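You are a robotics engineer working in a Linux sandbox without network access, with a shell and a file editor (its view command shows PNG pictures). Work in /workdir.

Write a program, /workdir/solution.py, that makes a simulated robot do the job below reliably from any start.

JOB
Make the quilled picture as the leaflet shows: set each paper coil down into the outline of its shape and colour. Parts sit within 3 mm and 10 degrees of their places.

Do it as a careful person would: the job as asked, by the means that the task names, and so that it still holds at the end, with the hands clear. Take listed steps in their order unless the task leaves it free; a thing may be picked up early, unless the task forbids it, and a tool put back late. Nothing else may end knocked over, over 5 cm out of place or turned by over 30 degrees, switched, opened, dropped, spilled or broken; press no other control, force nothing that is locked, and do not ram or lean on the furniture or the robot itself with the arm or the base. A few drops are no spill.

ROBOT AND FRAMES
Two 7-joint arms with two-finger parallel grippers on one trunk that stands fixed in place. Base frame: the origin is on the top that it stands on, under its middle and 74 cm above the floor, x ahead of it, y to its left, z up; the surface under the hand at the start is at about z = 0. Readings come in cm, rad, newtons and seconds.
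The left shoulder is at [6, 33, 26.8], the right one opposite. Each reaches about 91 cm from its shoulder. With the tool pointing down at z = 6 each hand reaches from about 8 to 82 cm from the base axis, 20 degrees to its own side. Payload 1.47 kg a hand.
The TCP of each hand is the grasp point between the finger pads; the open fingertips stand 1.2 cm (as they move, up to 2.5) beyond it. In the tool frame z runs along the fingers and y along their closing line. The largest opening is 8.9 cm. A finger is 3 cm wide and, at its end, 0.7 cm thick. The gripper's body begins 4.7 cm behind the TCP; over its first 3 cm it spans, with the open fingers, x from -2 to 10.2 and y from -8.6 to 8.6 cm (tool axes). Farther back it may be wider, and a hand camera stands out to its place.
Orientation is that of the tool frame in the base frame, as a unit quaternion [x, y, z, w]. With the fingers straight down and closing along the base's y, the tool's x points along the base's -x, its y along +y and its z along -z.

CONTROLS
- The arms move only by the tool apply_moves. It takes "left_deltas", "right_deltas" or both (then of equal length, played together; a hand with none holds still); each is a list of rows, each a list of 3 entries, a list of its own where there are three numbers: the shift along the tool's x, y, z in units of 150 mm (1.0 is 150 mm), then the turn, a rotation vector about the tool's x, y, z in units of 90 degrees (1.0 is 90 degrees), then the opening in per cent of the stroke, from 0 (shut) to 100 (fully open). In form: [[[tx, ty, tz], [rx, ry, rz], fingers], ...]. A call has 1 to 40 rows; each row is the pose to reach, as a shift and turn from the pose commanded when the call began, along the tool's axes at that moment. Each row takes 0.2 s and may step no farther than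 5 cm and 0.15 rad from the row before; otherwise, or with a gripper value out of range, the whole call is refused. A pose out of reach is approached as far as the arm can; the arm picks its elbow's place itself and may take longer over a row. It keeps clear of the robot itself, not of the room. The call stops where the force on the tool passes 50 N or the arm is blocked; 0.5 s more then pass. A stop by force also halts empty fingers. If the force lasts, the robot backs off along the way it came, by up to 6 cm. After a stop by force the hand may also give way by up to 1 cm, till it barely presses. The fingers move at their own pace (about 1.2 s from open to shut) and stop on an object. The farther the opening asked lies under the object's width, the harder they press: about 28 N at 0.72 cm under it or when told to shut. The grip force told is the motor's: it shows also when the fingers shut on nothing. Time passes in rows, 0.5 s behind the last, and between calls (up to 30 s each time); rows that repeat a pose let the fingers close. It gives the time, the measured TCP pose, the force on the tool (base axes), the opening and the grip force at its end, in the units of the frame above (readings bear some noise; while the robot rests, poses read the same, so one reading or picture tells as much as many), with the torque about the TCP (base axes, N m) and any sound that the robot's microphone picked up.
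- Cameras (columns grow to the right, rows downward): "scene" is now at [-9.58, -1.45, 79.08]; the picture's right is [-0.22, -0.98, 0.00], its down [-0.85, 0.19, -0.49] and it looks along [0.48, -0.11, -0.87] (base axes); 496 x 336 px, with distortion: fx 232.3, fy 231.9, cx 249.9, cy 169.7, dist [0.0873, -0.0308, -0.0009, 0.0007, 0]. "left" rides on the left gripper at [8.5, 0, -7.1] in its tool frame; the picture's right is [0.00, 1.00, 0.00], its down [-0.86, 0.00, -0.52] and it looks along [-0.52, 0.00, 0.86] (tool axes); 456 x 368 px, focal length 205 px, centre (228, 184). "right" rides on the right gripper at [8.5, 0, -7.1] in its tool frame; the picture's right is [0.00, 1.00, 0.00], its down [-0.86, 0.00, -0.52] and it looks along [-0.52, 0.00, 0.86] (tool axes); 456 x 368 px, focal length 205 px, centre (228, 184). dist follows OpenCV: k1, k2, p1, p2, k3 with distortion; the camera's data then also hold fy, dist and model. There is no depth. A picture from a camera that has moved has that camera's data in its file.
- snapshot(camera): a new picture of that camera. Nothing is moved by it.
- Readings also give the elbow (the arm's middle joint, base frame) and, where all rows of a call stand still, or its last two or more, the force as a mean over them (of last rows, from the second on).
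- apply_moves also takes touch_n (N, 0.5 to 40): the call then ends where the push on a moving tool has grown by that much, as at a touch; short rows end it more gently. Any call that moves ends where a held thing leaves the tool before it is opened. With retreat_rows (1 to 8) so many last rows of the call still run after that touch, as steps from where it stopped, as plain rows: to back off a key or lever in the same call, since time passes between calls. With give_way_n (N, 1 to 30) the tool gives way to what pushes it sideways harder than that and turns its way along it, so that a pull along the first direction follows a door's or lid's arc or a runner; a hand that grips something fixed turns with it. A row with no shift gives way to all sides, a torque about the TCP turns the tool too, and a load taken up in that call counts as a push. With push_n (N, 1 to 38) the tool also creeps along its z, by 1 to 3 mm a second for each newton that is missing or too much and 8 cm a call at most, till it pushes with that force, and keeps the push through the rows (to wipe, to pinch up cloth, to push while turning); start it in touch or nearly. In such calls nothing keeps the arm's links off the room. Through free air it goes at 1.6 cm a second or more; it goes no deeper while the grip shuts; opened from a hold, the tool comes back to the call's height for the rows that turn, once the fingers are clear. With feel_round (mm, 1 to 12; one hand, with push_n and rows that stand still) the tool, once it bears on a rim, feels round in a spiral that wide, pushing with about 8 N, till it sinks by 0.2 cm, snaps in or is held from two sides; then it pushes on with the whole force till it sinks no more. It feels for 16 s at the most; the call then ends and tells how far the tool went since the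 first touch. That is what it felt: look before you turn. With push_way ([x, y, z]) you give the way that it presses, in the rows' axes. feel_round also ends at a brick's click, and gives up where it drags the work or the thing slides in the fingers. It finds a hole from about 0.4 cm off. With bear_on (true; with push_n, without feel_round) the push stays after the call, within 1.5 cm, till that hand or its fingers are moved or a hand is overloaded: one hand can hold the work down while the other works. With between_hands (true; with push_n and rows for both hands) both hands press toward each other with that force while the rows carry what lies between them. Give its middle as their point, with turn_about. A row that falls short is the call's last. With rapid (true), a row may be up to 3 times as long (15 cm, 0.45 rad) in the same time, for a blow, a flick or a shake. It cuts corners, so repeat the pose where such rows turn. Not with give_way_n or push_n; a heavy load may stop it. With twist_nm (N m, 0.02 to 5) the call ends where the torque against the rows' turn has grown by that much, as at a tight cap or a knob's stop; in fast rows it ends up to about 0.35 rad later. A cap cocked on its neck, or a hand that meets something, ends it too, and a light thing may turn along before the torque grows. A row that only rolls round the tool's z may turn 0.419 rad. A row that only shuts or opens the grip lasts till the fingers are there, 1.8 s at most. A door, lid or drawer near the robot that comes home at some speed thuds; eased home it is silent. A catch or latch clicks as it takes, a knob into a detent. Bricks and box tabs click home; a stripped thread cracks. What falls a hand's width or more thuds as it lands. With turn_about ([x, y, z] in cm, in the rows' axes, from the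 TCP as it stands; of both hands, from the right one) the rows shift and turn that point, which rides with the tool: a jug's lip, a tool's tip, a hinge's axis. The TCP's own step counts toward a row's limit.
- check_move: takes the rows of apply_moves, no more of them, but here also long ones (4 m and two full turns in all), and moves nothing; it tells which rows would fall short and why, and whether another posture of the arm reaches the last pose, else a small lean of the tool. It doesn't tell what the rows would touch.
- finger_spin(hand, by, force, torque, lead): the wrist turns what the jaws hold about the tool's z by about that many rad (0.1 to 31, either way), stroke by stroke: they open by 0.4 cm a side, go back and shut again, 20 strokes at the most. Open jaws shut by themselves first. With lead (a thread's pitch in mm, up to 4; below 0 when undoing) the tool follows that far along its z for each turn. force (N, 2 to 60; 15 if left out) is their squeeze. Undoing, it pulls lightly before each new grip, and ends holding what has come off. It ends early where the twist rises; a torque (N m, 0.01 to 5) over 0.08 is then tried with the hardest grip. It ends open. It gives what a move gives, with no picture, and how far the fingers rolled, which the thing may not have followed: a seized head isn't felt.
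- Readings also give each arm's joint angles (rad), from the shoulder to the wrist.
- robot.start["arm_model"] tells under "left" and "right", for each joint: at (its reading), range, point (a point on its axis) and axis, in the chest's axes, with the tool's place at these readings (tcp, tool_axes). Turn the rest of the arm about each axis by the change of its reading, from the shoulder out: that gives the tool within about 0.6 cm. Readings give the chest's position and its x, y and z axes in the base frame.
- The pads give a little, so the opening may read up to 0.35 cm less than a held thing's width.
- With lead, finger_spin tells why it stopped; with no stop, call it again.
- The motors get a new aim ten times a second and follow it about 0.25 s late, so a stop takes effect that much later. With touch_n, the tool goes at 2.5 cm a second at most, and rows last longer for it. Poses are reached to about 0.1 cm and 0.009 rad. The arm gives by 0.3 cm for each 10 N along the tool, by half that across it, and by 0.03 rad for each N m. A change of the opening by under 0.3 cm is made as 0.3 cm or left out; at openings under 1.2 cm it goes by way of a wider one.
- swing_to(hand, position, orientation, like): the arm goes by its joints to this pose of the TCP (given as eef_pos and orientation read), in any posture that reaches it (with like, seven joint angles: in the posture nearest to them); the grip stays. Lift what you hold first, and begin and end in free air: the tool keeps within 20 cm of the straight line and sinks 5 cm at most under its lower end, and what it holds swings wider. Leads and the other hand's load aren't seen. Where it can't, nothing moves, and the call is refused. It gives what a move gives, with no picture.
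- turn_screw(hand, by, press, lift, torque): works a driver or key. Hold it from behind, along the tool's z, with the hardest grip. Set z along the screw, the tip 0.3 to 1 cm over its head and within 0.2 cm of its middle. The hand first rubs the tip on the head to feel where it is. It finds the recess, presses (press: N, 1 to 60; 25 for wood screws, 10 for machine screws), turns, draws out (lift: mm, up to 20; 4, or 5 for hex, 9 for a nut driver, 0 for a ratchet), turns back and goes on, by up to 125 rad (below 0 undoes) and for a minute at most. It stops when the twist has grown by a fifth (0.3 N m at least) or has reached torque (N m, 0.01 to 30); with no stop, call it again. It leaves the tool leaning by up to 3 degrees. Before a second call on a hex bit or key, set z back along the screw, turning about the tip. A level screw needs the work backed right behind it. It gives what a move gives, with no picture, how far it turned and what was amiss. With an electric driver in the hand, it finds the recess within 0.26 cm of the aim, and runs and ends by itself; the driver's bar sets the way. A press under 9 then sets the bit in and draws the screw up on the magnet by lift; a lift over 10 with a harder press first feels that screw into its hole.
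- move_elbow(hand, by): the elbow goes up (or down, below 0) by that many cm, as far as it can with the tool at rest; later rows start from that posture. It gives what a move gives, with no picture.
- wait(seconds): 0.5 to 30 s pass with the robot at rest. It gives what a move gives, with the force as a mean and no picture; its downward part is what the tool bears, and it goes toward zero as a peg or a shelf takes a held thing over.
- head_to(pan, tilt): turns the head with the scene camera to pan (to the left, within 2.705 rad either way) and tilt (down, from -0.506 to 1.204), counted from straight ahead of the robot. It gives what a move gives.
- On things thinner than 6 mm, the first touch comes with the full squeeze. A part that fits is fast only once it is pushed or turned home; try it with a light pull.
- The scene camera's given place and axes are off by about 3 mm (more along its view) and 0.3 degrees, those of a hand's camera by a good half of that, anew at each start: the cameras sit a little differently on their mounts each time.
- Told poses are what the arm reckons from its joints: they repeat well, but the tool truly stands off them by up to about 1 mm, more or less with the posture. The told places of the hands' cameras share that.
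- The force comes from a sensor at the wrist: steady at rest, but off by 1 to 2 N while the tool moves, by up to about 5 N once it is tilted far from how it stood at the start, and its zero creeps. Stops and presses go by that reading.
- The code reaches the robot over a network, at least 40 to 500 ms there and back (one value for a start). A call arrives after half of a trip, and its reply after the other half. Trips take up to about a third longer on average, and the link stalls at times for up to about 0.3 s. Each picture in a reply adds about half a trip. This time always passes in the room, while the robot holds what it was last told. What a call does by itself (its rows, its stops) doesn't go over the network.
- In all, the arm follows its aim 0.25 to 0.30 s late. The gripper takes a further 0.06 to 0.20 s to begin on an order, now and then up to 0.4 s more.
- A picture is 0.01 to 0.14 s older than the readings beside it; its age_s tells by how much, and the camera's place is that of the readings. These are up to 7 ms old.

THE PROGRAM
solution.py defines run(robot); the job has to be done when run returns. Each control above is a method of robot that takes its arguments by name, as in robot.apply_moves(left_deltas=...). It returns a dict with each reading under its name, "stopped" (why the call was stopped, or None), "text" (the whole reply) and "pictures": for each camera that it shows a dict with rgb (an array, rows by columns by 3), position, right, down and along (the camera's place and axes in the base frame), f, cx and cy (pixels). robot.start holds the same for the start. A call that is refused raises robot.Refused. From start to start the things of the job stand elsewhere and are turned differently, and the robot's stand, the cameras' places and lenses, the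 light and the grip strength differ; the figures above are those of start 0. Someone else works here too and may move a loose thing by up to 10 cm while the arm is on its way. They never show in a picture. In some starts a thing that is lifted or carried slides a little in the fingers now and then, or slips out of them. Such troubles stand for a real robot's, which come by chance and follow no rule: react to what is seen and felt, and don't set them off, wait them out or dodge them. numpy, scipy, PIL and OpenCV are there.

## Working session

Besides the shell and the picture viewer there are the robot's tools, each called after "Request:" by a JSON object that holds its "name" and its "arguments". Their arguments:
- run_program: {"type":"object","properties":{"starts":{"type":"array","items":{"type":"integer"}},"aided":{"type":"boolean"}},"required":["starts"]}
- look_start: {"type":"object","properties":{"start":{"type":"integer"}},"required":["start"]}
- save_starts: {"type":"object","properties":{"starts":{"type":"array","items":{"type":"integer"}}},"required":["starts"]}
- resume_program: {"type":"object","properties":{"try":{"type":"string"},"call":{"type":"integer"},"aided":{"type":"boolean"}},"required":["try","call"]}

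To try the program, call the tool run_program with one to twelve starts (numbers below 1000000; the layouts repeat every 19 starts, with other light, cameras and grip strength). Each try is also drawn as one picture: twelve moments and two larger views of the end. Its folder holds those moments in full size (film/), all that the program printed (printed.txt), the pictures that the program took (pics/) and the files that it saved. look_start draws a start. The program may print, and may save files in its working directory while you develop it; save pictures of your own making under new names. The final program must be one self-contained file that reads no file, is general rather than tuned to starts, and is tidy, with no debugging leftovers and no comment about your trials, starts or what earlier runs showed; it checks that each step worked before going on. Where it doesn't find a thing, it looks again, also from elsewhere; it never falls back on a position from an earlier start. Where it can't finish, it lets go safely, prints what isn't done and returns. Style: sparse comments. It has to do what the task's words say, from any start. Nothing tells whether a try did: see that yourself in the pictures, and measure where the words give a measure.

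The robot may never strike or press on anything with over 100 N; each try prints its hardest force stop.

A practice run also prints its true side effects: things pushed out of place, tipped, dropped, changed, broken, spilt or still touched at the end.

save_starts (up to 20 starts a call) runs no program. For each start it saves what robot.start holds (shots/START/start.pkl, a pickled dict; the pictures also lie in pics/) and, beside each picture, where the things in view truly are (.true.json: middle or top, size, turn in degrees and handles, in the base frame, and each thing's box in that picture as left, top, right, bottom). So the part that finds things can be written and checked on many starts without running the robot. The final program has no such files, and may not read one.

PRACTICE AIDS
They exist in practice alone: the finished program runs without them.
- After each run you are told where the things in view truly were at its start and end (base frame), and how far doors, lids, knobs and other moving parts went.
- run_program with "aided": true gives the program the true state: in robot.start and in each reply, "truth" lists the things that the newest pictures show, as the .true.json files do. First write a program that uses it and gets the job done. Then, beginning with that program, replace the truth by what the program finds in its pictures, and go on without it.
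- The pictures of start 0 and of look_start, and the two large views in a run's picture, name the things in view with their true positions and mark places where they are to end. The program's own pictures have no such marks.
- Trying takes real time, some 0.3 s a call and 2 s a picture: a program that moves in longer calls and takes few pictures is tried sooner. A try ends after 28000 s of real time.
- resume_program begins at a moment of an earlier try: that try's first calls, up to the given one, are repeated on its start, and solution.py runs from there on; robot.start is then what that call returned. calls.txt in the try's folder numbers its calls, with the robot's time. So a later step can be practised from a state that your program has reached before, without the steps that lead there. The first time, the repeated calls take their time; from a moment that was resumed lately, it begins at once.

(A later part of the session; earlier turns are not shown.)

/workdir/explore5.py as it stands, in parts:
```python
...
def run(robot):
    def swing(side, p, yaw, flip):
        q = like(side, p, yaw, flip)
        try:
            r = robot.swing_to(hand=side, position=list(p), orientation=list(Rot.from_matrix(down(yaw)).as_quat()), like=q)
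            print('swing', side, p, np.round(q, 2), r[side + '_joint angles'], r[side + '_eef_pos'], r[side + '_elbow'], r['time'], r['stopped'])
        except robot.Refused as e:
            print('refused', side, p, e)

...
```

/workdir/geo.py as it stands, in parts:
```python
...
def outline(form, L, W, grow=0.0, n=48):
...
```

```bash
mkdir -p /workdir/src && cd /workdir/src && cat > a_kit.py <<'EOF'
"""Makes the quilled picture: each coil is picked up, lined up by the hand camera and set into its outline.

Lengths are in cm and angles in rad. Poses are 4 x 4 matrices in the base frame unless named otherwise.
"""
import copy
import math
from collections import namedtuple
from functools import lru_cache

import cv2
import numpy as np
from scipy.spatial.transform import Rotation
from scipy.special import erf

# ---------------------------------------------------------------- the kit

Kind = namedtuple('Kind', 'form length width tint')
KINDS = {
    'brown': Kind('round', 2.28, 2.28, (0.45, 0.31, 0.24)),
    'orange': Kind('drop', 4.2, 2.0, (0.58, 0.29, 0.125)),
    'yellow': Kind('drop', 4.2, 2.0, (0.49, 0.40, 0.11)),
    'green': Kind('leaf', 4.2, 1.8, (0.26, 0.49, 0.25)),
    'purple': Kind('oval', 3.36, 1.28, (0.31, 0.215, 0.475)),
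    'blue': Kind('drop', 3.27, 2.08, (0.16, 0.275, 0.565)),
    'pink': Kind('drop', 2.48, 1.6, (0.45, 0.22, 0.33)),
    'red': Kind('round', 1.6, 1.6, (0.625, 0.18, 0.195)),
}
LEAFLET_STEPS = (('brown',), ('orange',), ('yellow',), ('green',), ('purple',), ('pink', 'blue'), ('red',))

# Outlines in the board's frame: colour, centre of the widest part, and direction away from the point (degrees).
OUTLINES = [('brown', -4.825, 1.95, 0.0)] + [
    (('orange', 'yellow')[k % 2], -4.825 + 5.03 * math.cos(math.radians(22.5 + 45 * k)),
     1.95 + 5.03 * math.sin(math.radians(22.5 + 45 * k)), 22.5 + 45 * k) for k in range(8)] + [
    ('green', -7.71, -6.65, -15.0), ('green', -1.71, -6.65, 15.0), ('purple', 6.576, 3.962, 75.0),
    ('blue', 3.866, 6.47, 137.2), ('blue', 10.177, 4.796, 12.9), ('pink', 3.59, 2.692, -157.2),
    ('pink', 8.536, 1.374, -52.8), ('red', 3.99, -4.04, 0.0), ('red', 7.29, -3.235, 0.0), ('red', 9.99, -5.435, 0.0)]

COIL_HEIGHT = 1.6
BOARD_SIZE, FRAME_WIDTH = (26.8, 20.8), 1.4
CANVAS_Z, RIM_Z = 2.1, 2.7
RIM_OFFSET, RIM_HALF = 0.18, 0.115
TRAY_SIZE, TRAY_RIM_WIDTH = (29.8, 79.0), 0.7
MAT_Z, TRAY_RIM_Z = 0.5, 1.5
GREY, CANVAS, RIM, FRAME, WOOD = ((0.333, 0.333, 0.333), (0.344, 0.338, 0.318), (0.43, 0.355, 0.215),
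                                  (0.45, 0.31, 0.24), (0.40, 0.345, 0.255))


# ---------------------------------------------------------------- geometry

def wrap(angle):
    return (angle + math.pi) % (2 * math.pi) - math.pi


def unit(v):
    v = np.asarray(v, float)
    return v / (np.linalg.norm(v, axis=-1, keepdims=True) + 1e-9)


def rigid(shift=(0, 0, 0), turn=(0, 0, 0)):
    T = np.eye(4)
    T[:3, :3] = cv2.Rodrigues(np.array(turn, float))[0]
    T[:3, 3] = shift
    return T


def flat(x, y, z, yaw):
    return rigid((x, y, z), (0, 0, yaw))


def inverse(T):
    return np.linalg.inv(T)


def carry(T, points):
    return np.asarray(points, float) @ T[:3, :3].T + T[:3, 3]


def twist(T):
    return np.r_[T[:3, 3], Rotation.from_matrix(T[:3, :3]).as_rotvec()]


def heading(T):
    return math.atan2(T[1, 0], T[0, 0])


def lean(T):
    return math.acos(min(1.0, abs(T[2, 2])))


def apart(A, B):
    return float(np.linalg.norm(A[:2, 3] - B[:2, 3]))


def at_height(points, z):
    return np.c_[points[:, :2], np.full(len(points), z)]


def box(x0, x1, y0, y1, z0, z1):
    return np.array([(x, y, z) for z in (z0, z1) for x, y in ((x0, y0), (x1, y0), (x1, y1), (x0, y1))], float)


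@lru_cache(maxsize=None)
def contour(colour, grow=0.0, count=0):
    """Points and normals round a coil's shape, about the centre of its widest part: corners, or evenly spaced."""
    form, length, width, _ = KINDS[colour]
    a = np.linspace(0, 2 * np.pi, 720 if count else 48, endpoint=False) + 1e-4
    normals = np.c_[np.cos(a), np.sin(a)]
    if form == 'drop':
        point_radius = 0.1
        points = normals * width / 2
        tip = [width / 2 + point_radius - length, 0] + normals * point_radius
        beyond = (tip * normals).sum(1) > width / 2
        points[beyond] = tip[beyond]
    elif form == 'leaf':
        radius = (length ** 2 + width ** 2) / (4 * width)
        points = radius * normals
        points[:, 1] -= np.sign(normals[:, 1]) * (radius - width / 2)
        beyond = np.abs(points[:, 0]) > length / 2
        points[beyond] = np.sign(normals[beyond]) * [length / 2, 0]
    else:
        points = normals * [length ** 2 / 4, width ** 2 / 4]
        points /= np.sqrt((points * normals).sum(1))[:, None]
    points = points + grow * normals
    if count:
        ring = np.c_[points, normals][np.r_[:len(a), 0]]
        arc = np.r_[0, np.cumsum(np.linalg.norm(np.diff(ring[:, :2], axis=0), axis=1) + 1e-9)]
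        ring = np.stack([np.interp((np.arange(count) + 0.5) * arc[-1] / count, arc, c) for c in ring.T], 1)
        points, normals = ring[:, :2], unit(ring[:, 2:])
    return at_height(points, 0), at_height(normals, 0)


@lru_cache(maxsize=None)
def prism(colour):
    ring = contour(colour)[0]
    return np.vstack([at_height(ring, -COIL_HEIGHT / 2), at_height(ring, COIL_HEIGHT / 2)])


def seat(index):
    """Pose of a coil that sits in its outline, in the board's frame."""
    _, x, y, degrees = OUTLINES[index]
    return flat(x, y, CANVAS_Z + COIL_HEIGHT / 2, math.radians(degrees))


@lru_cache(maxsize=None)
def rim_lines():
    """Points along the middle of every rim's top, with their normals, in the board's frame."""
    points, normals = [], []
    for index, (colour, *_) in enumerate(OUTLINES):
        ring, out = contour(colour, RIM_OFFSET, int(8 + 8 * KINDS[colour].length))
        points.append(at_height(carry(seat(index), ring), RIM_Z))
        normals.append(out @ seat(index)[:3, :3].T)
    return np.vstack(points), np.vstack(normals)


def fingertip(opening):
    """How far the fingertips stand beyond the TCP."""
    return 2.48 - 1.28 * (max(opening - 1, 0) / 7.87) ** 2.8


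def finger_boxes(opening):
    """The pads, the thicker roots and the links of both fingers, in the tool frame."""
    tip, half = fingertip(opening), opening / 2
    sizes = ((1.5, 0.0, 0.7, 0.0, 3.8), (1.5, 0.4, 1.3, 1.5, 4.0), (1.8, 0.0, 2.6, 3.2, 6.0), (1.8, 0.0, 6.0, 5.0, 8.0))
    return [box(-x, x, side * (half + y0), side * (half + y1), tip - z0, tip - z1)
            for x, y0, y1, z0, z1 in sizes for side in (1, -1)]


EOF
cat > b_vision.py <<'EOF'
# ---------------------------------------------------------------- pictures

def camera_pose(picture):
    axes = np.array([picture['right'], picture['down'], picture['along']], float).T
    T = rigid(picture['position'])
    T[:3, :3] = Rotation.from_matrix(axes).as_matrix()
    return T


class View:
    """A pinhole picture in units of the mat's colour, with the camera's pose and, on a hand, the tool's."""

    def __init__(self, picture, white, correction=np.eye(4), mount=None, opening=0.0):
        rgb = np.asarray(picture['rgb'])
        self.f = float(picture['f'])
        self.centre = np.array([picture['cx'] - 0.5, picture['cy'] - 0.5])
        if picture.get('dist') is not None:
            lens = np.array([[self.f, 0, self.centre[0]], [0, picture.get('fy', self.f), self.centre[1]], [0, 0, 1]])
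            ideal = lens.copy()
            ideal[1, 1] = self.f
            rgb = cv2.undistort(rgb, lens, np.array(picture['dist'], float), None, ideal)
        self.raw = rgb.astype(np.float32)
        self.image = self.raw / np.float32(white)
        self.told = camera_pose(picture)
        self.camera = self.told @ correction
        self.tool = None if mount is None else self.told @ inverse(mount)
        self.hand = np.zeros(rgb.shape[:2], np.uint8)
        if mount is not None:
            self.hand[330:] = 1
            self.paint(self.hand, [carry(self.tool, b) for b in finger_boxes(opening)])

    def from_tool(self):
        """The same picture with everything counted in the tool's frame."""
        view = copy.copy(self)
        view.camera, view.tool = inverse(self.tool) @ self.camera, np.eye(4)
        return view

    def project(self, points, camera=None):
        camera = self.camera if camera is None else camera
        q = (points - camera[:3, 3]) @ camera[:3, :3]
        return self.centre + self.f * q[..., :2] / np.maximum(q[..., 2:], 0.5)

    def ground(self, pixels, z):
        rays = np.c_[(np.reshape(pixels, (-1, 2)) - self.centre) / self.f, np.ones(np.size(pixels) // 2)]
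        rays = rays @ self.camera[:3, :3].T
        return self.camera[:3, 3] + rays * ((z - self.camera[2, 3]) / np.minimum(rays[:, 2:], -0.02))

    def sample(self, pixels, image=None):
        image = self.image if image is None else image
        grid = pixels.reshape(-1, pixels.shape[-2], 2).astype(np.float32)
        values = cv2.remap(image, grid, None, cv2.INTER_LINEAR, borderMode=cv2.BORDER_REPLICATE)
        return values.reshape(pixels.shape[:-1] + image.shape[2:])

    def paint(self, mask, solids, origin=(0, 0)):
        for solid in solids:
            pixels = np.clip(self.project(solid) - origin, -2000, 2000)
            cv2.fillConvexPoly(mask, cv2.convexHull(np.round(pixels * 16).astype(np.int32)), 1, shift=4)
        return mask

    def cover(self, solids=(), margin=2):
        """Mask of what the hand and the given solids hide."""
        mask = self.paint(self.hand.copy(), solids)
        return cv2.dilate(mask, np.ones((2 * margin + 1,) * 2, np.uint8))

    def clear(self, pixels, mask, border=4):
        rows, cols = mask.shape
        u, v = np.round(np.clip(pixels, -1, 1e4)).astype(int).T
        inside = (u >= border) & (u < cols - border) & (v >= border) & (v < rows - border)
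        return inside & (mask[v.clip(0, rows - 1), u.clip(0, cols - 1)] == 0)

    def top_view(self, frame, half, cell, z):
        """The plane z seen from above; columns run along the frame's x and rows along its y."""
        xs, ys = (np.arange(-round(h / cell), round(h / cell) + 1) * cell for h in half)
        grid = np.stack(np.broadcast_arrays(xs[None], ys[:, None], z), -1)
        pixels = self.project(carry(frame, grid))
        seen = self.clear(pixels.reshape(-1, 2), self.hand, 1).reshape(grid.shape[:2])
        return self.sample(pixels), seen


def likeness(colours, tint, spread=0.075):
    """Near 1 where a colour is the tint in any light; very dark colours fit every tint."""
    along = colours @ unit(tint).astype(np.float32)
    off = np.maximum((colours ** 2).sum(-1) - along ** 2, 0)
    return np.exp(-0.5 * off / (spread * np.abs(along) + 0.025) ** 2)


def colour_maps(image):
    """For each coil colour, how surely a pixel has it rather than another colour of the scene."""
    tints = [kind.tint for kind in KINDS.values()] + [GREY, CANVAS, WOOD, RIM]
    image = cv2.GaussianBlur(image, (0, 0), 0.7)
    fits = np.stack([likeness(image, tint, 0.06) for tint in tints])
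    fits /= fits.sum(0) + 0.01
    return dict(zip(KINDS, fits))


def robust_fit(residuals, sigmas, start=None, steps=4):
    """Least squares over pixel residuals with outliers weighted down and the parameters tied to zero by sigmas."""
    sigmas = np.asarray(sigmas, float)
    x = np.zeros(len(sigmas)) if start is None else start.copy()
    for step in range(steps):
        r = residuals(x)
        J = np.stack([(residuals(x + 1e-4 * e) - r) / 1e-4 for e in np.eye(len(x))], 1)
        scale = max(0.45, 1.5 * np.median(np.abs(r)))
        w = 1 / (1 + (r / scale) ** 2) / max(1.0, scale)
        x -= np.linalg.solve(J.T @ (J * w[:, None]) + np.diag(sigmas ** -2), J.T @ (w * r) + x / sigmas ** 2)
    return x


def peak(scores, offsets):
    rows = np.arange(len(scores))
    k = scores.argmax(1).clip(1, len(offsets) - 2)
    before, best, after = scores[rows, k - 1], scores[rows, k], scores[rows, k + 1]
    fraction = np.clip(0.5 * (before - after) / np.minimum(before - 2 * best + after, -1e-9), -1, 1)
    return offsets[k] + fraction * (offsets[1] - offsets[0]), best


# ---------------------------------------------------------------- board and tray

def opponent(image):
    total = image.sum(-1) + 0.1
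    return np.stack([(image[..., 0] - image[..., 1]) / total, (image[..., 1] - image[..., 2]) / total,
                     0.15 * np.log(total)], -1).astype(np.float32)


@lru_cache(maxsize=None)
def board_pattern(cell):
    half = np.array(BOARD_SIZE) / 2
    size = int(round(np.hypot(*half) / 0.05))
    image = np.zeros((2 * size + 1, 2 * size + 1, 3), np.float32)

    def fill(points, tint, level):
        cv2.fillConvexPoly(image, np.round(points[:, :2] / 0.05 + size).astype(np.int32), [c * level for c in tint])
    for inset, tint, level in ((0, FRAME, 1.1), (FRAME_WIDTH, CANVAS, 3.4)):
        x, y = half - inset
        fill(box(-x, x, -y, y, 0, 0)[:4], tint, level)
    for index, (colour, *_) in enumerate(OUTLINES):
        fill(carry(seat(index), contour(colour, 0.3)[0]), RIM, 2.0)
        fill(carry(seat(index), contour(colour)[0]), KINDS[colour].tint, 1.7)
    return cv2.GaussianBlur(image, (0, 0), 0.7 * cell / 0.05), size


def search_board(view, around, reach, cell, yaws):
    """The board's pose that best matches its whole pattern, and the match from 0 to 1."""
    pattern, size = board_pattern(cell)
    nx, ny = (int(s / 2 / cell) for s in BOARD_SIZE)
    grid = np.stack(np.meshgrid(np.arange(-nx, nx + 1), np.arange(-ny, ny + 1)), -1) * cell / 0.05 + size
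    template = opponent(cv2.remap(pattern, grid.astype(np.float32), None, cv2.INTER_LINEAR))
    best = (None, -1.0)
    for yaw in yaws:
        frame = flat(around[0], around[1], 0, yaw)
        top, seen = view.top_view(frame, (nx * cell + reach, ny * cell + reach), cell, RIM_Z - 0.2)
        if not seen.any():
            continue
        top = opponent(top)
        top[~seen] = top[seen].mean(0)
        scores = cv2.matchTemplate(top, template, cv2.TM_CCOEFF_NORMED)
        _, score, _, place = cv2.minMaxLoc(scores)
        if score > best[1]:
            x, y = (np.array(place) - (np.array(scores.shape[::-1]) - 1) / 2) * cell
            best = (frame @ rigid((x, y, 0)), score)
    return best


def canvas_white(view, board):
    """The picture's value of a neutral grey, judged from the bare canvas."""
    spots = [(x, y, CANVAS_Z) for x in np.arange(1.8, 11, 0.5) for y in (-0.6, -1.1, -1.6)]
    spots += [(x, y, CANVAS_Z) for x in (1.4, 1.9) for y in np.arange(-8, 8, 0.5)]
    pixels = view.project(carry(board, spots))
    pixels = pixels[view.clear(pixels, view.hand)]
    if len(pixels) < 10:
        return None
    values = view.sample(pixels, view.raw)
    lit = values[(values.sum(1) >= np.percentile(values.sum(1), 30)) & (values.max(1) < 250)]
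    return np.median(lit if len(lit) > 5 else values, 0) / (3.5 * np.array(CANVAS))


def rim_matches(view, board, mask, reach):
    """Where the rims' tops show near their expected places: model points, pixels, normals and the count looked for."""
    points, normals = rim_lines()
    world, out = carry(board, points), normals @ board[:3, :3].T
    pixels = view.project(world)
    along = unit(view.project(world + 0.01 * np.cross((0, 0, 1), out)) - pixels)
    across = np.c_[along[:, 1], -along[:, 0]]
    half = np.abs(((view.project(world + RIM_HALF * out) - pixels) * across).sum(1))
    keep = view.clear(pixels, mask, 8) & (half > 0.95)
    points, pixels, across, half = points[keep], pixels[keep], across[keep], half[keep, None]
    if not len(points):
        return points, pixels, across, 0
    offsets = np.arange(-reach, reach + 0.01, 0.25)

    def colours(shift):
        return view.sample(pixels[:, None] + across[:, None] * (offsets + shift)[..., None])
    middle, left, right = colours(0 * half), colours(-half - 0.8), colours(half + 0.8)
    steps = np.linalg.norm(colours(0.8 - half) - left, axis=-1) * np.linalg.norm(colours(half - 0.8) - right, axis=-1)
    brighter = middle.sum(-1) > np.minimum(left.sum(-1), right.sum(-1))
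    shift, score = peak(np.sqrt(steps) * likeness(middle, RIM, 0.06) * brighter, offsets)
    found = score > 0.04
    return points[found], (pixels + across * shift[:, None])[found], across[found], len(points)


def misfit(view, T, match, camera=None):
    points, pixels, normals = match[:3]
    return ((view.project(carry(T, points), camera) - pixels) * normals).sum(1)


def fit_board(view, guess, solids=(), reaches=(5, 2.5, 1.5)):
    """Refines the board's pose in one picture; also gives the share of the visible rims that agree with it."""
    mask = view.cover(solids, 3)
    x = np.zeros(6)
    for reach in reaches:
        match = rim_matches(view, guess @ rigid(x[:3], x[3:]), mask, reach)
        if len(match[0]) < 30:
            return guess, 0.0
        x = robust_fit(lambda x: misfit(view, guess @ rigid(x[:3], x[3:]), match),
                       (1, 1, 0.08, 0.004, 0.004, 0.1), x)
    board = guess @ rigid(x[:3], x[3:])
    return board, (np.abs(misfit(view, board, match)) < 0.6).sum() / match[3]


def level(board):
    return flat(board[0, 3], board[1, 3], 0, heading(board))


def fit_mount(views, boards, solids):
    """The error of a hand camera's told pose, from pictures of the board taken at several turns of the wrist."""
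    matches = [rim_matches(v, b, v.cover(solids, 3), 1.5) for v, b in zip(views, boards)]
    start = level(boards[0])

    def residuals(x):
        board, correction = start @ flat(x[6], x[7], 0, x[8]), rigid(x[:3], x[3:6])
        return np.concatenate([misfit(v, board, m, v.told @ correction) for v, m in zip(views, matches)])
    x = robust_fit(residuals, (0.2, 0.2, 0.2, 0.002, 0.001, 0.001, 2, 2, 0.1), steps=10)
    return rigid(x[:3], x[3:6]), start @ flat(x[6], x[7], 0, x[8])


def greyness(image):
    return likeness(image, GREY, 0.05) - likeness(image, WOOD, 0.07)


def search_tray(view, board):
    cell, reach = 0.3, 14.0
    nx, ny = (int(s / 2 / cell) for s in TRAY_SIZE)
    template = np.full((2 * ny + 17, 2 * nx + 17), -1, np.float32)
    template[8:-8, 8:-8] = 0
    template[9:-9, 9:-9] = 1
    template[17:-17, 17:-17] = 0
    best = (None, -np.inf)
    for yaw in np.radians(np.arange(-20, 20.1, 1)):
        frame = flat(board[0, 3], board[1, 3], 0, yaw)
        top, seen = view.top_view(frame, ((nx + 8) * cell + reach, (ny + 8) * cell + reach), cell, 1.0)
        scores = cv2.matchTemplate((greyness(top) * seen).astype(np.float32), template, cv2.TM_CCORR)
        _, score, _, place = cv2.minMaxLoc(scores)
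        if score > best[1]:
            x, y = (np.array(place) - (np.array(scores.shape[::-1]) - 1) / 2) * cell
            best = (frame @ rigid((x, y, 0)), score)
    return best[0]


def fit_tray(views, guess):
    """Refines the tray's pose on the line where the grey mat meets its wooden rim."""
    hx, hy = np.array(TRAY_SIZE) / 2
    sides = [((s * hx, y, 0), (s, 0, 0)) for s in (1, -1) for y in np.arange(1 - hy, hy, 1.0)]
    sides += [((x, s * hy, 0), (0, s, 0)) for s in (1, -1) for x in np.arange(1 - hx, hx, 1.0)]
    points, normals = np.array(sides).transpose(1, 0, 2)
    offsets = np.arange(-1.6, 1.61, 0.05)
    rows = []
    for view in views:
        eye = carry(inverse(guess), view.camera[:3, 3])
        line = points.copy()
        line[:, 2] = np.where(((eye - points) * normals).sum(1) > 0, TRAY_RIM_Z, MAT_Z)
        pixels = view.project(carry(guess, line[:, None] + normals[:, None] * offsets[:, None]))
        keep = view.clear(pixels[:, 0], view.hand) & view.clear(pixels[:, -1], view.hand)
        keep &= np.linalg.norm(pixels[:, 0] - pixels[:, -1], axis=1) > 12
        if keep.any():
            grey = greyness(view.sample(pixels[keep]))
            step = np.r_[np.ones(8), 0, -np.ones(8)][None] / 8
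            shift, score = peak(cv2.filter2D(grey, -1, step)[:, 8:-8], offsets[8:-8])
            rows.append(np.c_[(line[keep] + normals[keep] * shift[:, None]), line[keep], normals[keep]][score > 0.7])
    rows = np.vstack(rows) if rows else np.zeros((0, 9))
    if len(rows) < 20:
        return guess
    x = robust_fit(lambda x: 5 * ((carry(flat(x[0], x[1], 0, x[2]), rows[:, 3:6]) - rows[:, :3]) * rows[:, 6:]).sum(1),
                   (0.5, 0.5, 0.01), steps=8)
    return guess @ flat(x[0], x[1], 0, x[2])


# ---------------------------------------------------------------- coils

def silhouette(view, colour, T):
    """Model points along the edge of a coil's image, with their pixels and outward normals."""
    corners = prism(colour)
    pixels = view.project(carry(T, corners))
    ring = cv2.convexHull(pixels.astype(np.float32), returnPoints=False)[:, 0]
    ring = np.r_[ring, ring[0]]
    sides = np.diff(pixels[ring], axis=0)
    arc = np.r_[0, np.cumsum(np.linalg.norm(sides, axis=1))]
    count = int(np.clip(arc[-1] / 1.5, 16, 160))
    stations = (np.arange(count) + 0.5) * arc[-1] / count
    points = np.stack([np.interp(stations, arc, c) for c in corners[ring].T], 1)
    sides = unit(sides[np.searchsorted(arc, stations).clip(1, len(sides)) - 1])
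    return points, view.project(carry(T, points)), np.c_[sides[:, 1], -sides[:, 0]]


def edge_matches(view, colour, T, mask, reach):
    """Where the coil's edge shows near its expected place: model points, pixels, normals and the count looked for."""
    points, pixels, normals = silhouette(view, colour, T)
    keep = view.clear(pixels, mask)
    points, pixels, normals = points[keep], pixels[keep], normals[keep]
    if not len(points):
        return points, pixels, normals, 0
    offsets = np.arange(-reach - 2.5, reach + 2.51, 0.5)
    profile = view.sample(pixels[:, None] + normals[:, None] * offsets[:, None])
    n = len(offsets) - 10
    inner = sum(profile[:, k:k + n] for k in (1, 2, 3)) / 3
    outer = sum(profile[:, k:k + n] for k in (7, 8, 9)) / 3
    tint = KINDS[colour].tint
    contrast = np.linalg.norm(inner - outer, axis=-1) / (np.linalg.norm(inner + outer, axis=-1) + 0.15)
    score = np.sqrt(contrast) * likeness(inner, tint, 0.09) * (1 - 0.85 * likeness(outer, tint, 0.06))
    shift, best = peak(score, offsets[5:-5])
    window = np.arange(-2.5, 2.51, 0.5)
    for _ in range(2):
        profile = view.sample(pixels[:, None] + normals[:, None] * (shift[:, None] + window)[..., None])
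        inner, outer = profile[:, :3].mean(1), profile[:, -3:].mean(1)
        share = ((profile - outer[:, None]) * (inner - outer)[:, None]).sum(-1)
        share /= ((inner - outer) ** 2).sum(-1)[:, None] + 1e-6
        shift = shift + np.clip(share[:, 2:-2].clip(0, 1).sum(1) * 0.5 - 1.75, -0.7, 0.7)
    found = best > 0.12
    return points[found], (pixels + normals * shift[:, None])[found], normals[found], len(points)


UPRIGHT = (1, 1, 0.3, 1e-4, 1e-4, 0.5)
FREE = (1, 1, 1, 0.5, 0.5, 0.5)


def fit_coil(views, colour, guess, sigmas, solids=(), reaches=(5, 3, 1.5, 1.5), start=None):
    """Refines a coil's pose on its edge in the pictures; also gives the share of the visible edge that agrees."""
    masks = [view.cover(solids) for view in views]
    sigmas = np.r_[sigmas, 0.08]
    if KINDS[colour].form == 'round':
        sigmas[5] = 1e-4
    x = np.zeros(7) if start is None else np.r_[twist(inverse(guess) @ start), 0]

    def residuals(x):
        return np.concatenate([misfit(v, guess @ rigid(x[:3], x[3:6]), m) + x[6] for v, m in zip(views, matches)])
    for reach in reaches:
        matches = [edge_matches(v, colour, guess @ rigid(x[:3], x[3:6]), m, reach) for v, m in zip(views, masks)]
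        if sum(len(m[0]) for m in matches) < 10:
            return guess, 0.0
        x = robust_fit(residuals, sigmas, x, 3)
    return guess @ rigid(x[:3], x[3:6]), (np.abs(residuals(x)) < 0.8).sum() / sum(m[3] for m in matches)


EOF
cd .. && cat > lib.py <<'EOF'
import pickle, json, glob, sys, os
for _f in sorted(glob.glob('/workdir/src/[a-z]_*.py')): exec(compile(open(_f).read(),_f,'exec'))
np.set_printoptions(precision=3,suppress=True,linewidth=160)
def save(n,im): cv2.imwrite('/workdir/v/'+n+'.png',np.clip(im,0,255).astype(np.uint8)[...,::-1])
def crop(view,centre,half=45,k=4,gain=170):
    c=np.round(centre).astype(int); im=cv2.copyMakeBorder(view.image,200,200,200,200,0)[c[1]-half+200:c[1]+half+200,c[0]-half+200:c[0]+half+200]
    im=np.ascontiguousarray(np.clip(cv2.resize(np.clip(im,0,9)**0.75,None,fx=k,fy=k,interpolation=cv2.INTER_CUBIC)*gain,0,255).astype(np.uint8))
    def dots(px,col):
        for p in px: cv2.circle(im,tuple(np.round((p-c+half+0.5)*k-0.5).astype(int)),1,col,-1)
    return im,dots
def grid(ims,n):
    ims=list(ims)
    while len(ims)%n: ims.append(ims[0]*0)
    return np.vstack([np.hstack(ims[i:i+n]) for i in range(0,len(ims),n)])
def truth(s):
    T={}
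    for c in ['scene','left','right']:
        for t in json.load(open(f'/workdir/shots/{s}/pics/000_{c}.true.json'))['things']: T[(t['name'],tuple(t['centre']))]=t
    return list(T.values())
def true_pose(t):
    c=t['name'].split()[0]; K=KINDS[c]
    return c,flat(*t['centre'],math.radians(t['yaw']))@rigid(((K.length-K.width)/2 if K.form=='drop' else 0,0,0))
EOF
cat > t1.py <<'EOF'
from lib import *
import time
for s in range(19):
    st=pickle.load(open(f'shots/{s}/start.pkl','rb')); p=st['pictures']['scene']; t0=time.time()
    v=View(p,np.full(3,np.median(p['rgb'])))
    b,sc=search_board(v,(33,0),28,0.35,np.radians(np.arange(0,360,5)))
    b,sc=search_board(v,b[:2,3],1.5,0.2,heading(b)+np.radians(np.arange(-4,4.1,1)))
    w=canvas_white(v,b); v=View(p,w); tr=search_tray(v,b)
    t=truth(s)[0]
    print(s,round(sc,2),b[:2,3]-t['centre'][:2],round(math.degrees(wrap(heading(b)-math.radians(t['yaw']))),1),w.round(),'tray',tr[:2,3]-t['centre'][:2],round(math.degrees(heading(tr)),1),round(time.time()-t0,1))
EOF
python3 t1.py
```

```text
0 0.89 [-0.1  -0.55] 0.0 [170. 163. 154.] tray [-0.1  -0.55] -2.0 1.7
1 0.89 [0.4  0.35] 0.0 [156. 148. 140.] tray [0.4  0.35] -1.0 1.6
2 0.89 [-0.1    0.153] 0.0 [134. 128. 123.] tray [-0.105 -0.146] -1.0 1.6
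3 0.87 [-0.25 -0.6 ] 0.0 [172. 170. 170.] tray [-0.55 -0.6 ] 0.0 1.4
4 0.88 [-0.25  -0.097] 0.0 [182. 176. 171.] tray [-0.245  0.203] -1.0 1.4
5 0.89 [0.25 0.25] 0.0 [163. 168. 170.] tray [0.25 0.25] -1.0 1.4
6 0.85 [-0.45 -0.65] 0.0 [138. 142. 144.] tray [-0.75 -0.65] 0.0 1.4
7 0.86 [ 0.3 -0.5] 0.0 [124. 120. 114.] tray [ 0.3 -0.8] 0.0 1.4
8 0.88 [-0.45 -0.4 ] 0.0 [147. 148. 144.] tray [-0.45 -0.7 ] 0.0 1.4
9 0.87 [-0.1  0.4] 1.0 [155. 155. 147.] tray [-0.1  0.4] 2.0 1.4
10 0.86 [-0.   0.5] 0.0 [120. 120. 120.] tray [-0.3 -0.1] 0.0 1.4
11 0.9 [-1.  -0.4] 0.0 [127. 123. 118.] tray [-1.005 -0.7  ] -1.0 1.4
12 0.89 [-0.416  0.041] -0.0 [157. 152. 145.] tray [-1.016 -2.059] 0.0 1.4
13 0.88 [0.075 0.176] 1.0 [86. 80. 72.] tray [0.033 2.576] 1.0 1.6
14 0.88 [-0.2  -0.05] 0.0 [142. 132. 127.] tray [-0.2  -0.05] -1.0 1.4
15 0.87 [0.45 0.15] 0.0 [192. 183. 171.] tray [0.15 0.15] 0.0 1.4
16 0.9 [0.9  0.85] 0.0 [135. 133. 131.] tray [0.9  1.15] 0.0 1.4
17 0.89 [-0.347  0.3  ] 0.0 [152. 148. 142.] tray [-0.647  0.   ] 0.0 1.5
18 0.86 [-0.6   0.35] 0.0 [113. 108. 107.] tray [-0.9   0.05] 0.0 1.5
```

```bash
cd /workdir; ls; ls src runs v; cat src/a_kit.py
```

```text
ba.pkl
ba.py
base.py
dev.py
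explore1.py
explore2.py
explore3.py
explore4.py
explore5.py
geo.py
kin.py
lib.py
pics
runs
shots
solution.py
src
start0
t1.py
v
runs:
002_start0
003_start0
004_start0
005_start18
006_start2

src:
a_kit.py
b_vision.py

v:
a.png
b.png
m0.png
m1.png
m2.png
"""Makes the quilled picture: each coil is picked up, lined up by the hand camera and set into its outline.

Lengths are in cm and angles in rad. Poses are 4 x 4 matrices in the base frame unless named otherwise.
"""
import copy
import math
from collections import namedtuple
from functools import lru_cache

import cv2
import numpy as np
from scipy.spatial.transform import Rotation
from scipy.special import erf

# ---------------------------------------------------------------- the kit

Kind = namedtuple('Kind', 'form length width tint')
KINDS = {
    'brown': Kind('round', 2.28, 2.28, (0.45, 0.31, 0.24)),
    'orange': Kind('drop', 4.2, 2.0, (0.58, 0.29, 0.125)),
    'yellow': Kind('drop', 4.2, 2.0, (0.49, 0.40, 0.11)),
    'green': Kind('leaf', 4.2, 1.8, (0.26, 0.49, 0.25)),
    'purple': Kind('oval', 3.36, 1.28, (0.31, 0.215, 0.475)),
    'blue': Kind('drop', 3.27, 2.08, (0.16, 0.275, 0.565)),
    'pink': Kind('drop', 2.48, 1.6, (0.45, 0.22, 0.33)),
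    'red': Kind('round', 1.6, 1.6, (0.625, 0.18, 0.195)),
}
LEAFLET_STEPS = (('brown',), ('orange',), ('yellow',), ('green',), ('purple',), ('pink', 'blue'), ('red',))

# Outlines in the board's frame: colour, centre of the widest part, and direction away from the point (degrees).
OUTLINES = [('brown', -4.825, 1.95, 0.0)] + [
    (('orange', 'yellow')[k % 2], -4.825 + 5.03 * math.cos(math.radians(22.5 + 45 * k)),
     1.95 + 5.03 * math.sin(math.radians(22.5 + 45 * k)), 22.5 + 45 * k) for k in range(8)] + [
    ('green', -7.71, -6.65, -15.0), ('green', -1.71, -6.65, 15.0), ('purple', 6.576, 3.962, 75.0),
    ('blue', 3.866, 6.47, 137.2), ('blue', 10.177, 4.796, 12.9), ('pink', 3.59, 2.692, -157.2),
    ('pink', 8.536, 1.374, -52.8), ('red', 3.99, -4.04, 0.0), ('red', 7.29, -3.235, 0.0), ('red', 9.99, -5.435, 0.0)]

COIL_HEIGHT = 1.6
BOARD_SIZE, FRAME_WIDTH = (26.8, 20.8), 1.4
CANVAS_Z, RIM_Z = 2.1, 2.7
RIM_OFFSET, RIM_HALF = 0.18, 0.115
TRAY_SIZE, TRAY_RIM_WIDTH = (29.8, 79.0), 0.7
MAT_Z, TRAY_RIM_Z = 0.5, 1.5
GREY, CANVAS, RIM, FRAME, WOOD = ((0.333, 0.333, 0.333), (0.344, 0.338, 0.318), (0.43, 0.355, 0.215),
                                  (0.45, 0.31, 0.24), (0.40, 0.345, 0.255))


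# ---------------------------------------------------------------- geometry

def wrap(angle):
    return (angle + math.pi) % (2 * math.pi) - math.pi


def unit(v):
    v = np.asarray(v, float)
    return v / (np.linalg.norm(v, axis=-1, keepdims=True) + 1e-9)


def rigid(shift=(0, 0, 0), turn=(0, 0, 0)):
    T = np.eye(4)
    T[:3, :3] = cv2.Rodrigues(np.array(turn, float))[0]
    T[:3, 3] = shift
    return T


def flat(x, y, z, yaw):
    return rigid((x, y, z), (0, 0, yaw))


def inverse(T):
    return np.linalg.inv(T)


def carry(T, points):
    return np.asarray(points, float) @ T[:3, :3].T + T[:3, 3]


def twist(T):
    return np.r_[T[:3, 3], Rotation.from_matrix(T[:3, :3]).as_rotvec()]


def heading(T):
    return math.atan2(T[1, 0], T[0, 0])


def lean(T):
    return math.acos(min(1.0, abs(T[2, 2])))


def apart(A, B):
    return float(np.linalg.norm(A[:2, 3] - B[:2, 3]))


def at_height(points, z):
    return np.c_[points[:, :2], np.full(len(points), z)]


def box(x0, x1, y0, y1, z0, z1):
    return np.array([(x, y, z) for z in (z0, z1) for x, y in ((x0, y0), (x1, y0), (x1, y1), (x0, y1))], float)


@lru_cache(maxsize=None)
def contour(colour, grow=0.0, count=0):
    """Points and normals round a coil's shape, about the centre of its widest part: corners, or evenly spaced."""
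    form, length, width, _ = KINDS[colour]
    a = np.linspace(0, 2 * np.pi, 720 if count else 48, endpoint=False) + 1e-4
    normals = np.c_[np.cos(a), np.sin(a)]
    if form == 'drop':
        point_radius = 0.1
        points = normals * width / 2
        tip = [width / 2 + point_radius - length, 0] + normals * point_radius
        beyond = (tip * normals).sum(1) > width / 2
        points[beyond] = tip[beyond]
    elif form == 'leaf':
        radius = (length ** 2 + width ** 2) / (4 * width)
        points = radius * normals
        points[:, 1] -= np.sign(normals[:, 1]) * (radius - width / 2)
        beyond = np.abs(points[:, 0]) > length / 2
        points[beyond] = np.sign(normals[beyond]) * [length / 2, 0]
    else:
        points = normals * [length ** 2 / 4, width ** 2 / 4]
        points /= np.sqrt((points * normals).sum(1))[:, None]
    points = points + grow * normals
    if count:
        ring = np.c_[points, normals][np.r_[:len(a), 0]]
        arc = np.r_[0, np.cumsum(np.linalg.norm(np.diff(ring[:, :2], axis=0), axis=1) + 1e-9)]
        ring = np.stack([np.interp((np.arange(count) + 0.5) * arc[-1] / count, arc, c) for c in ring.T], 1)
        points, normals = ring[:, :2], unit(ring[:, 2:])
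    return at_height(points, 0), at_height(normals, 0)


@lru_cache(maxsize=None)
def prism(colour):
    ring = contour(colour)[0]
    return np.vstack([at_height(ring, -COIL_HEIGHT / 2), at_height(ring, COIL_HEIGHT / 2)])


def seat(index):
    """Pose of a coil that sits in its outline, in the board's frame."""
    _, x, y, degrees = OUTLINES[index]
    return flat(x, y, CANVAS_Z + COIL_HEIGHT / 2, math.radians(degrees))


@lru_cache(maxsize=None)
def rim_lines():
    """Points along the middle of every rim's top, with their normals, in the board's frame."""
    points, normals = [], []
    for index, (colour, *_) in enumerate(OUTLINES):
        ring, out = contour(colour, RIM_OFFSET, int(8 + 8 * KINDS[colour].length))
        points.append(at_height(carry(seat(index), ring), RIM_Z))
        normals.append(out @ seat(index)[:3, :3].T)
    return np.vstack(points), np.vstack(normals)


def fingertip(opening):
    """How far the fingertips stand beyond the TCP."""
    return 2.48 - 1.28 * (max(opening - 1, 0) / 7.87) ** 2.8


def finger_boxes(opening):
    """The pads, the thicker roots and the links of both fingers, in the tool frame."""
    tip, half = fingertip(opening), opening / 2
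    sizes = ((1.5, 0.0, 0.7, 0.0, 3.8), (1.5, 0.4, 1.3, 1.5, 4.0), (1.8, 0.0, 2.6, 3.2, 6.0), (1.8, 0.0, 6.0, 5.0, 8.0))
    return [box(-x, x, side * (half + y0), side * (half + y1), tip - z0, tip - z1)
            for x, y0, y1, z0, z1 in sizes for side in (1, -1)]
```

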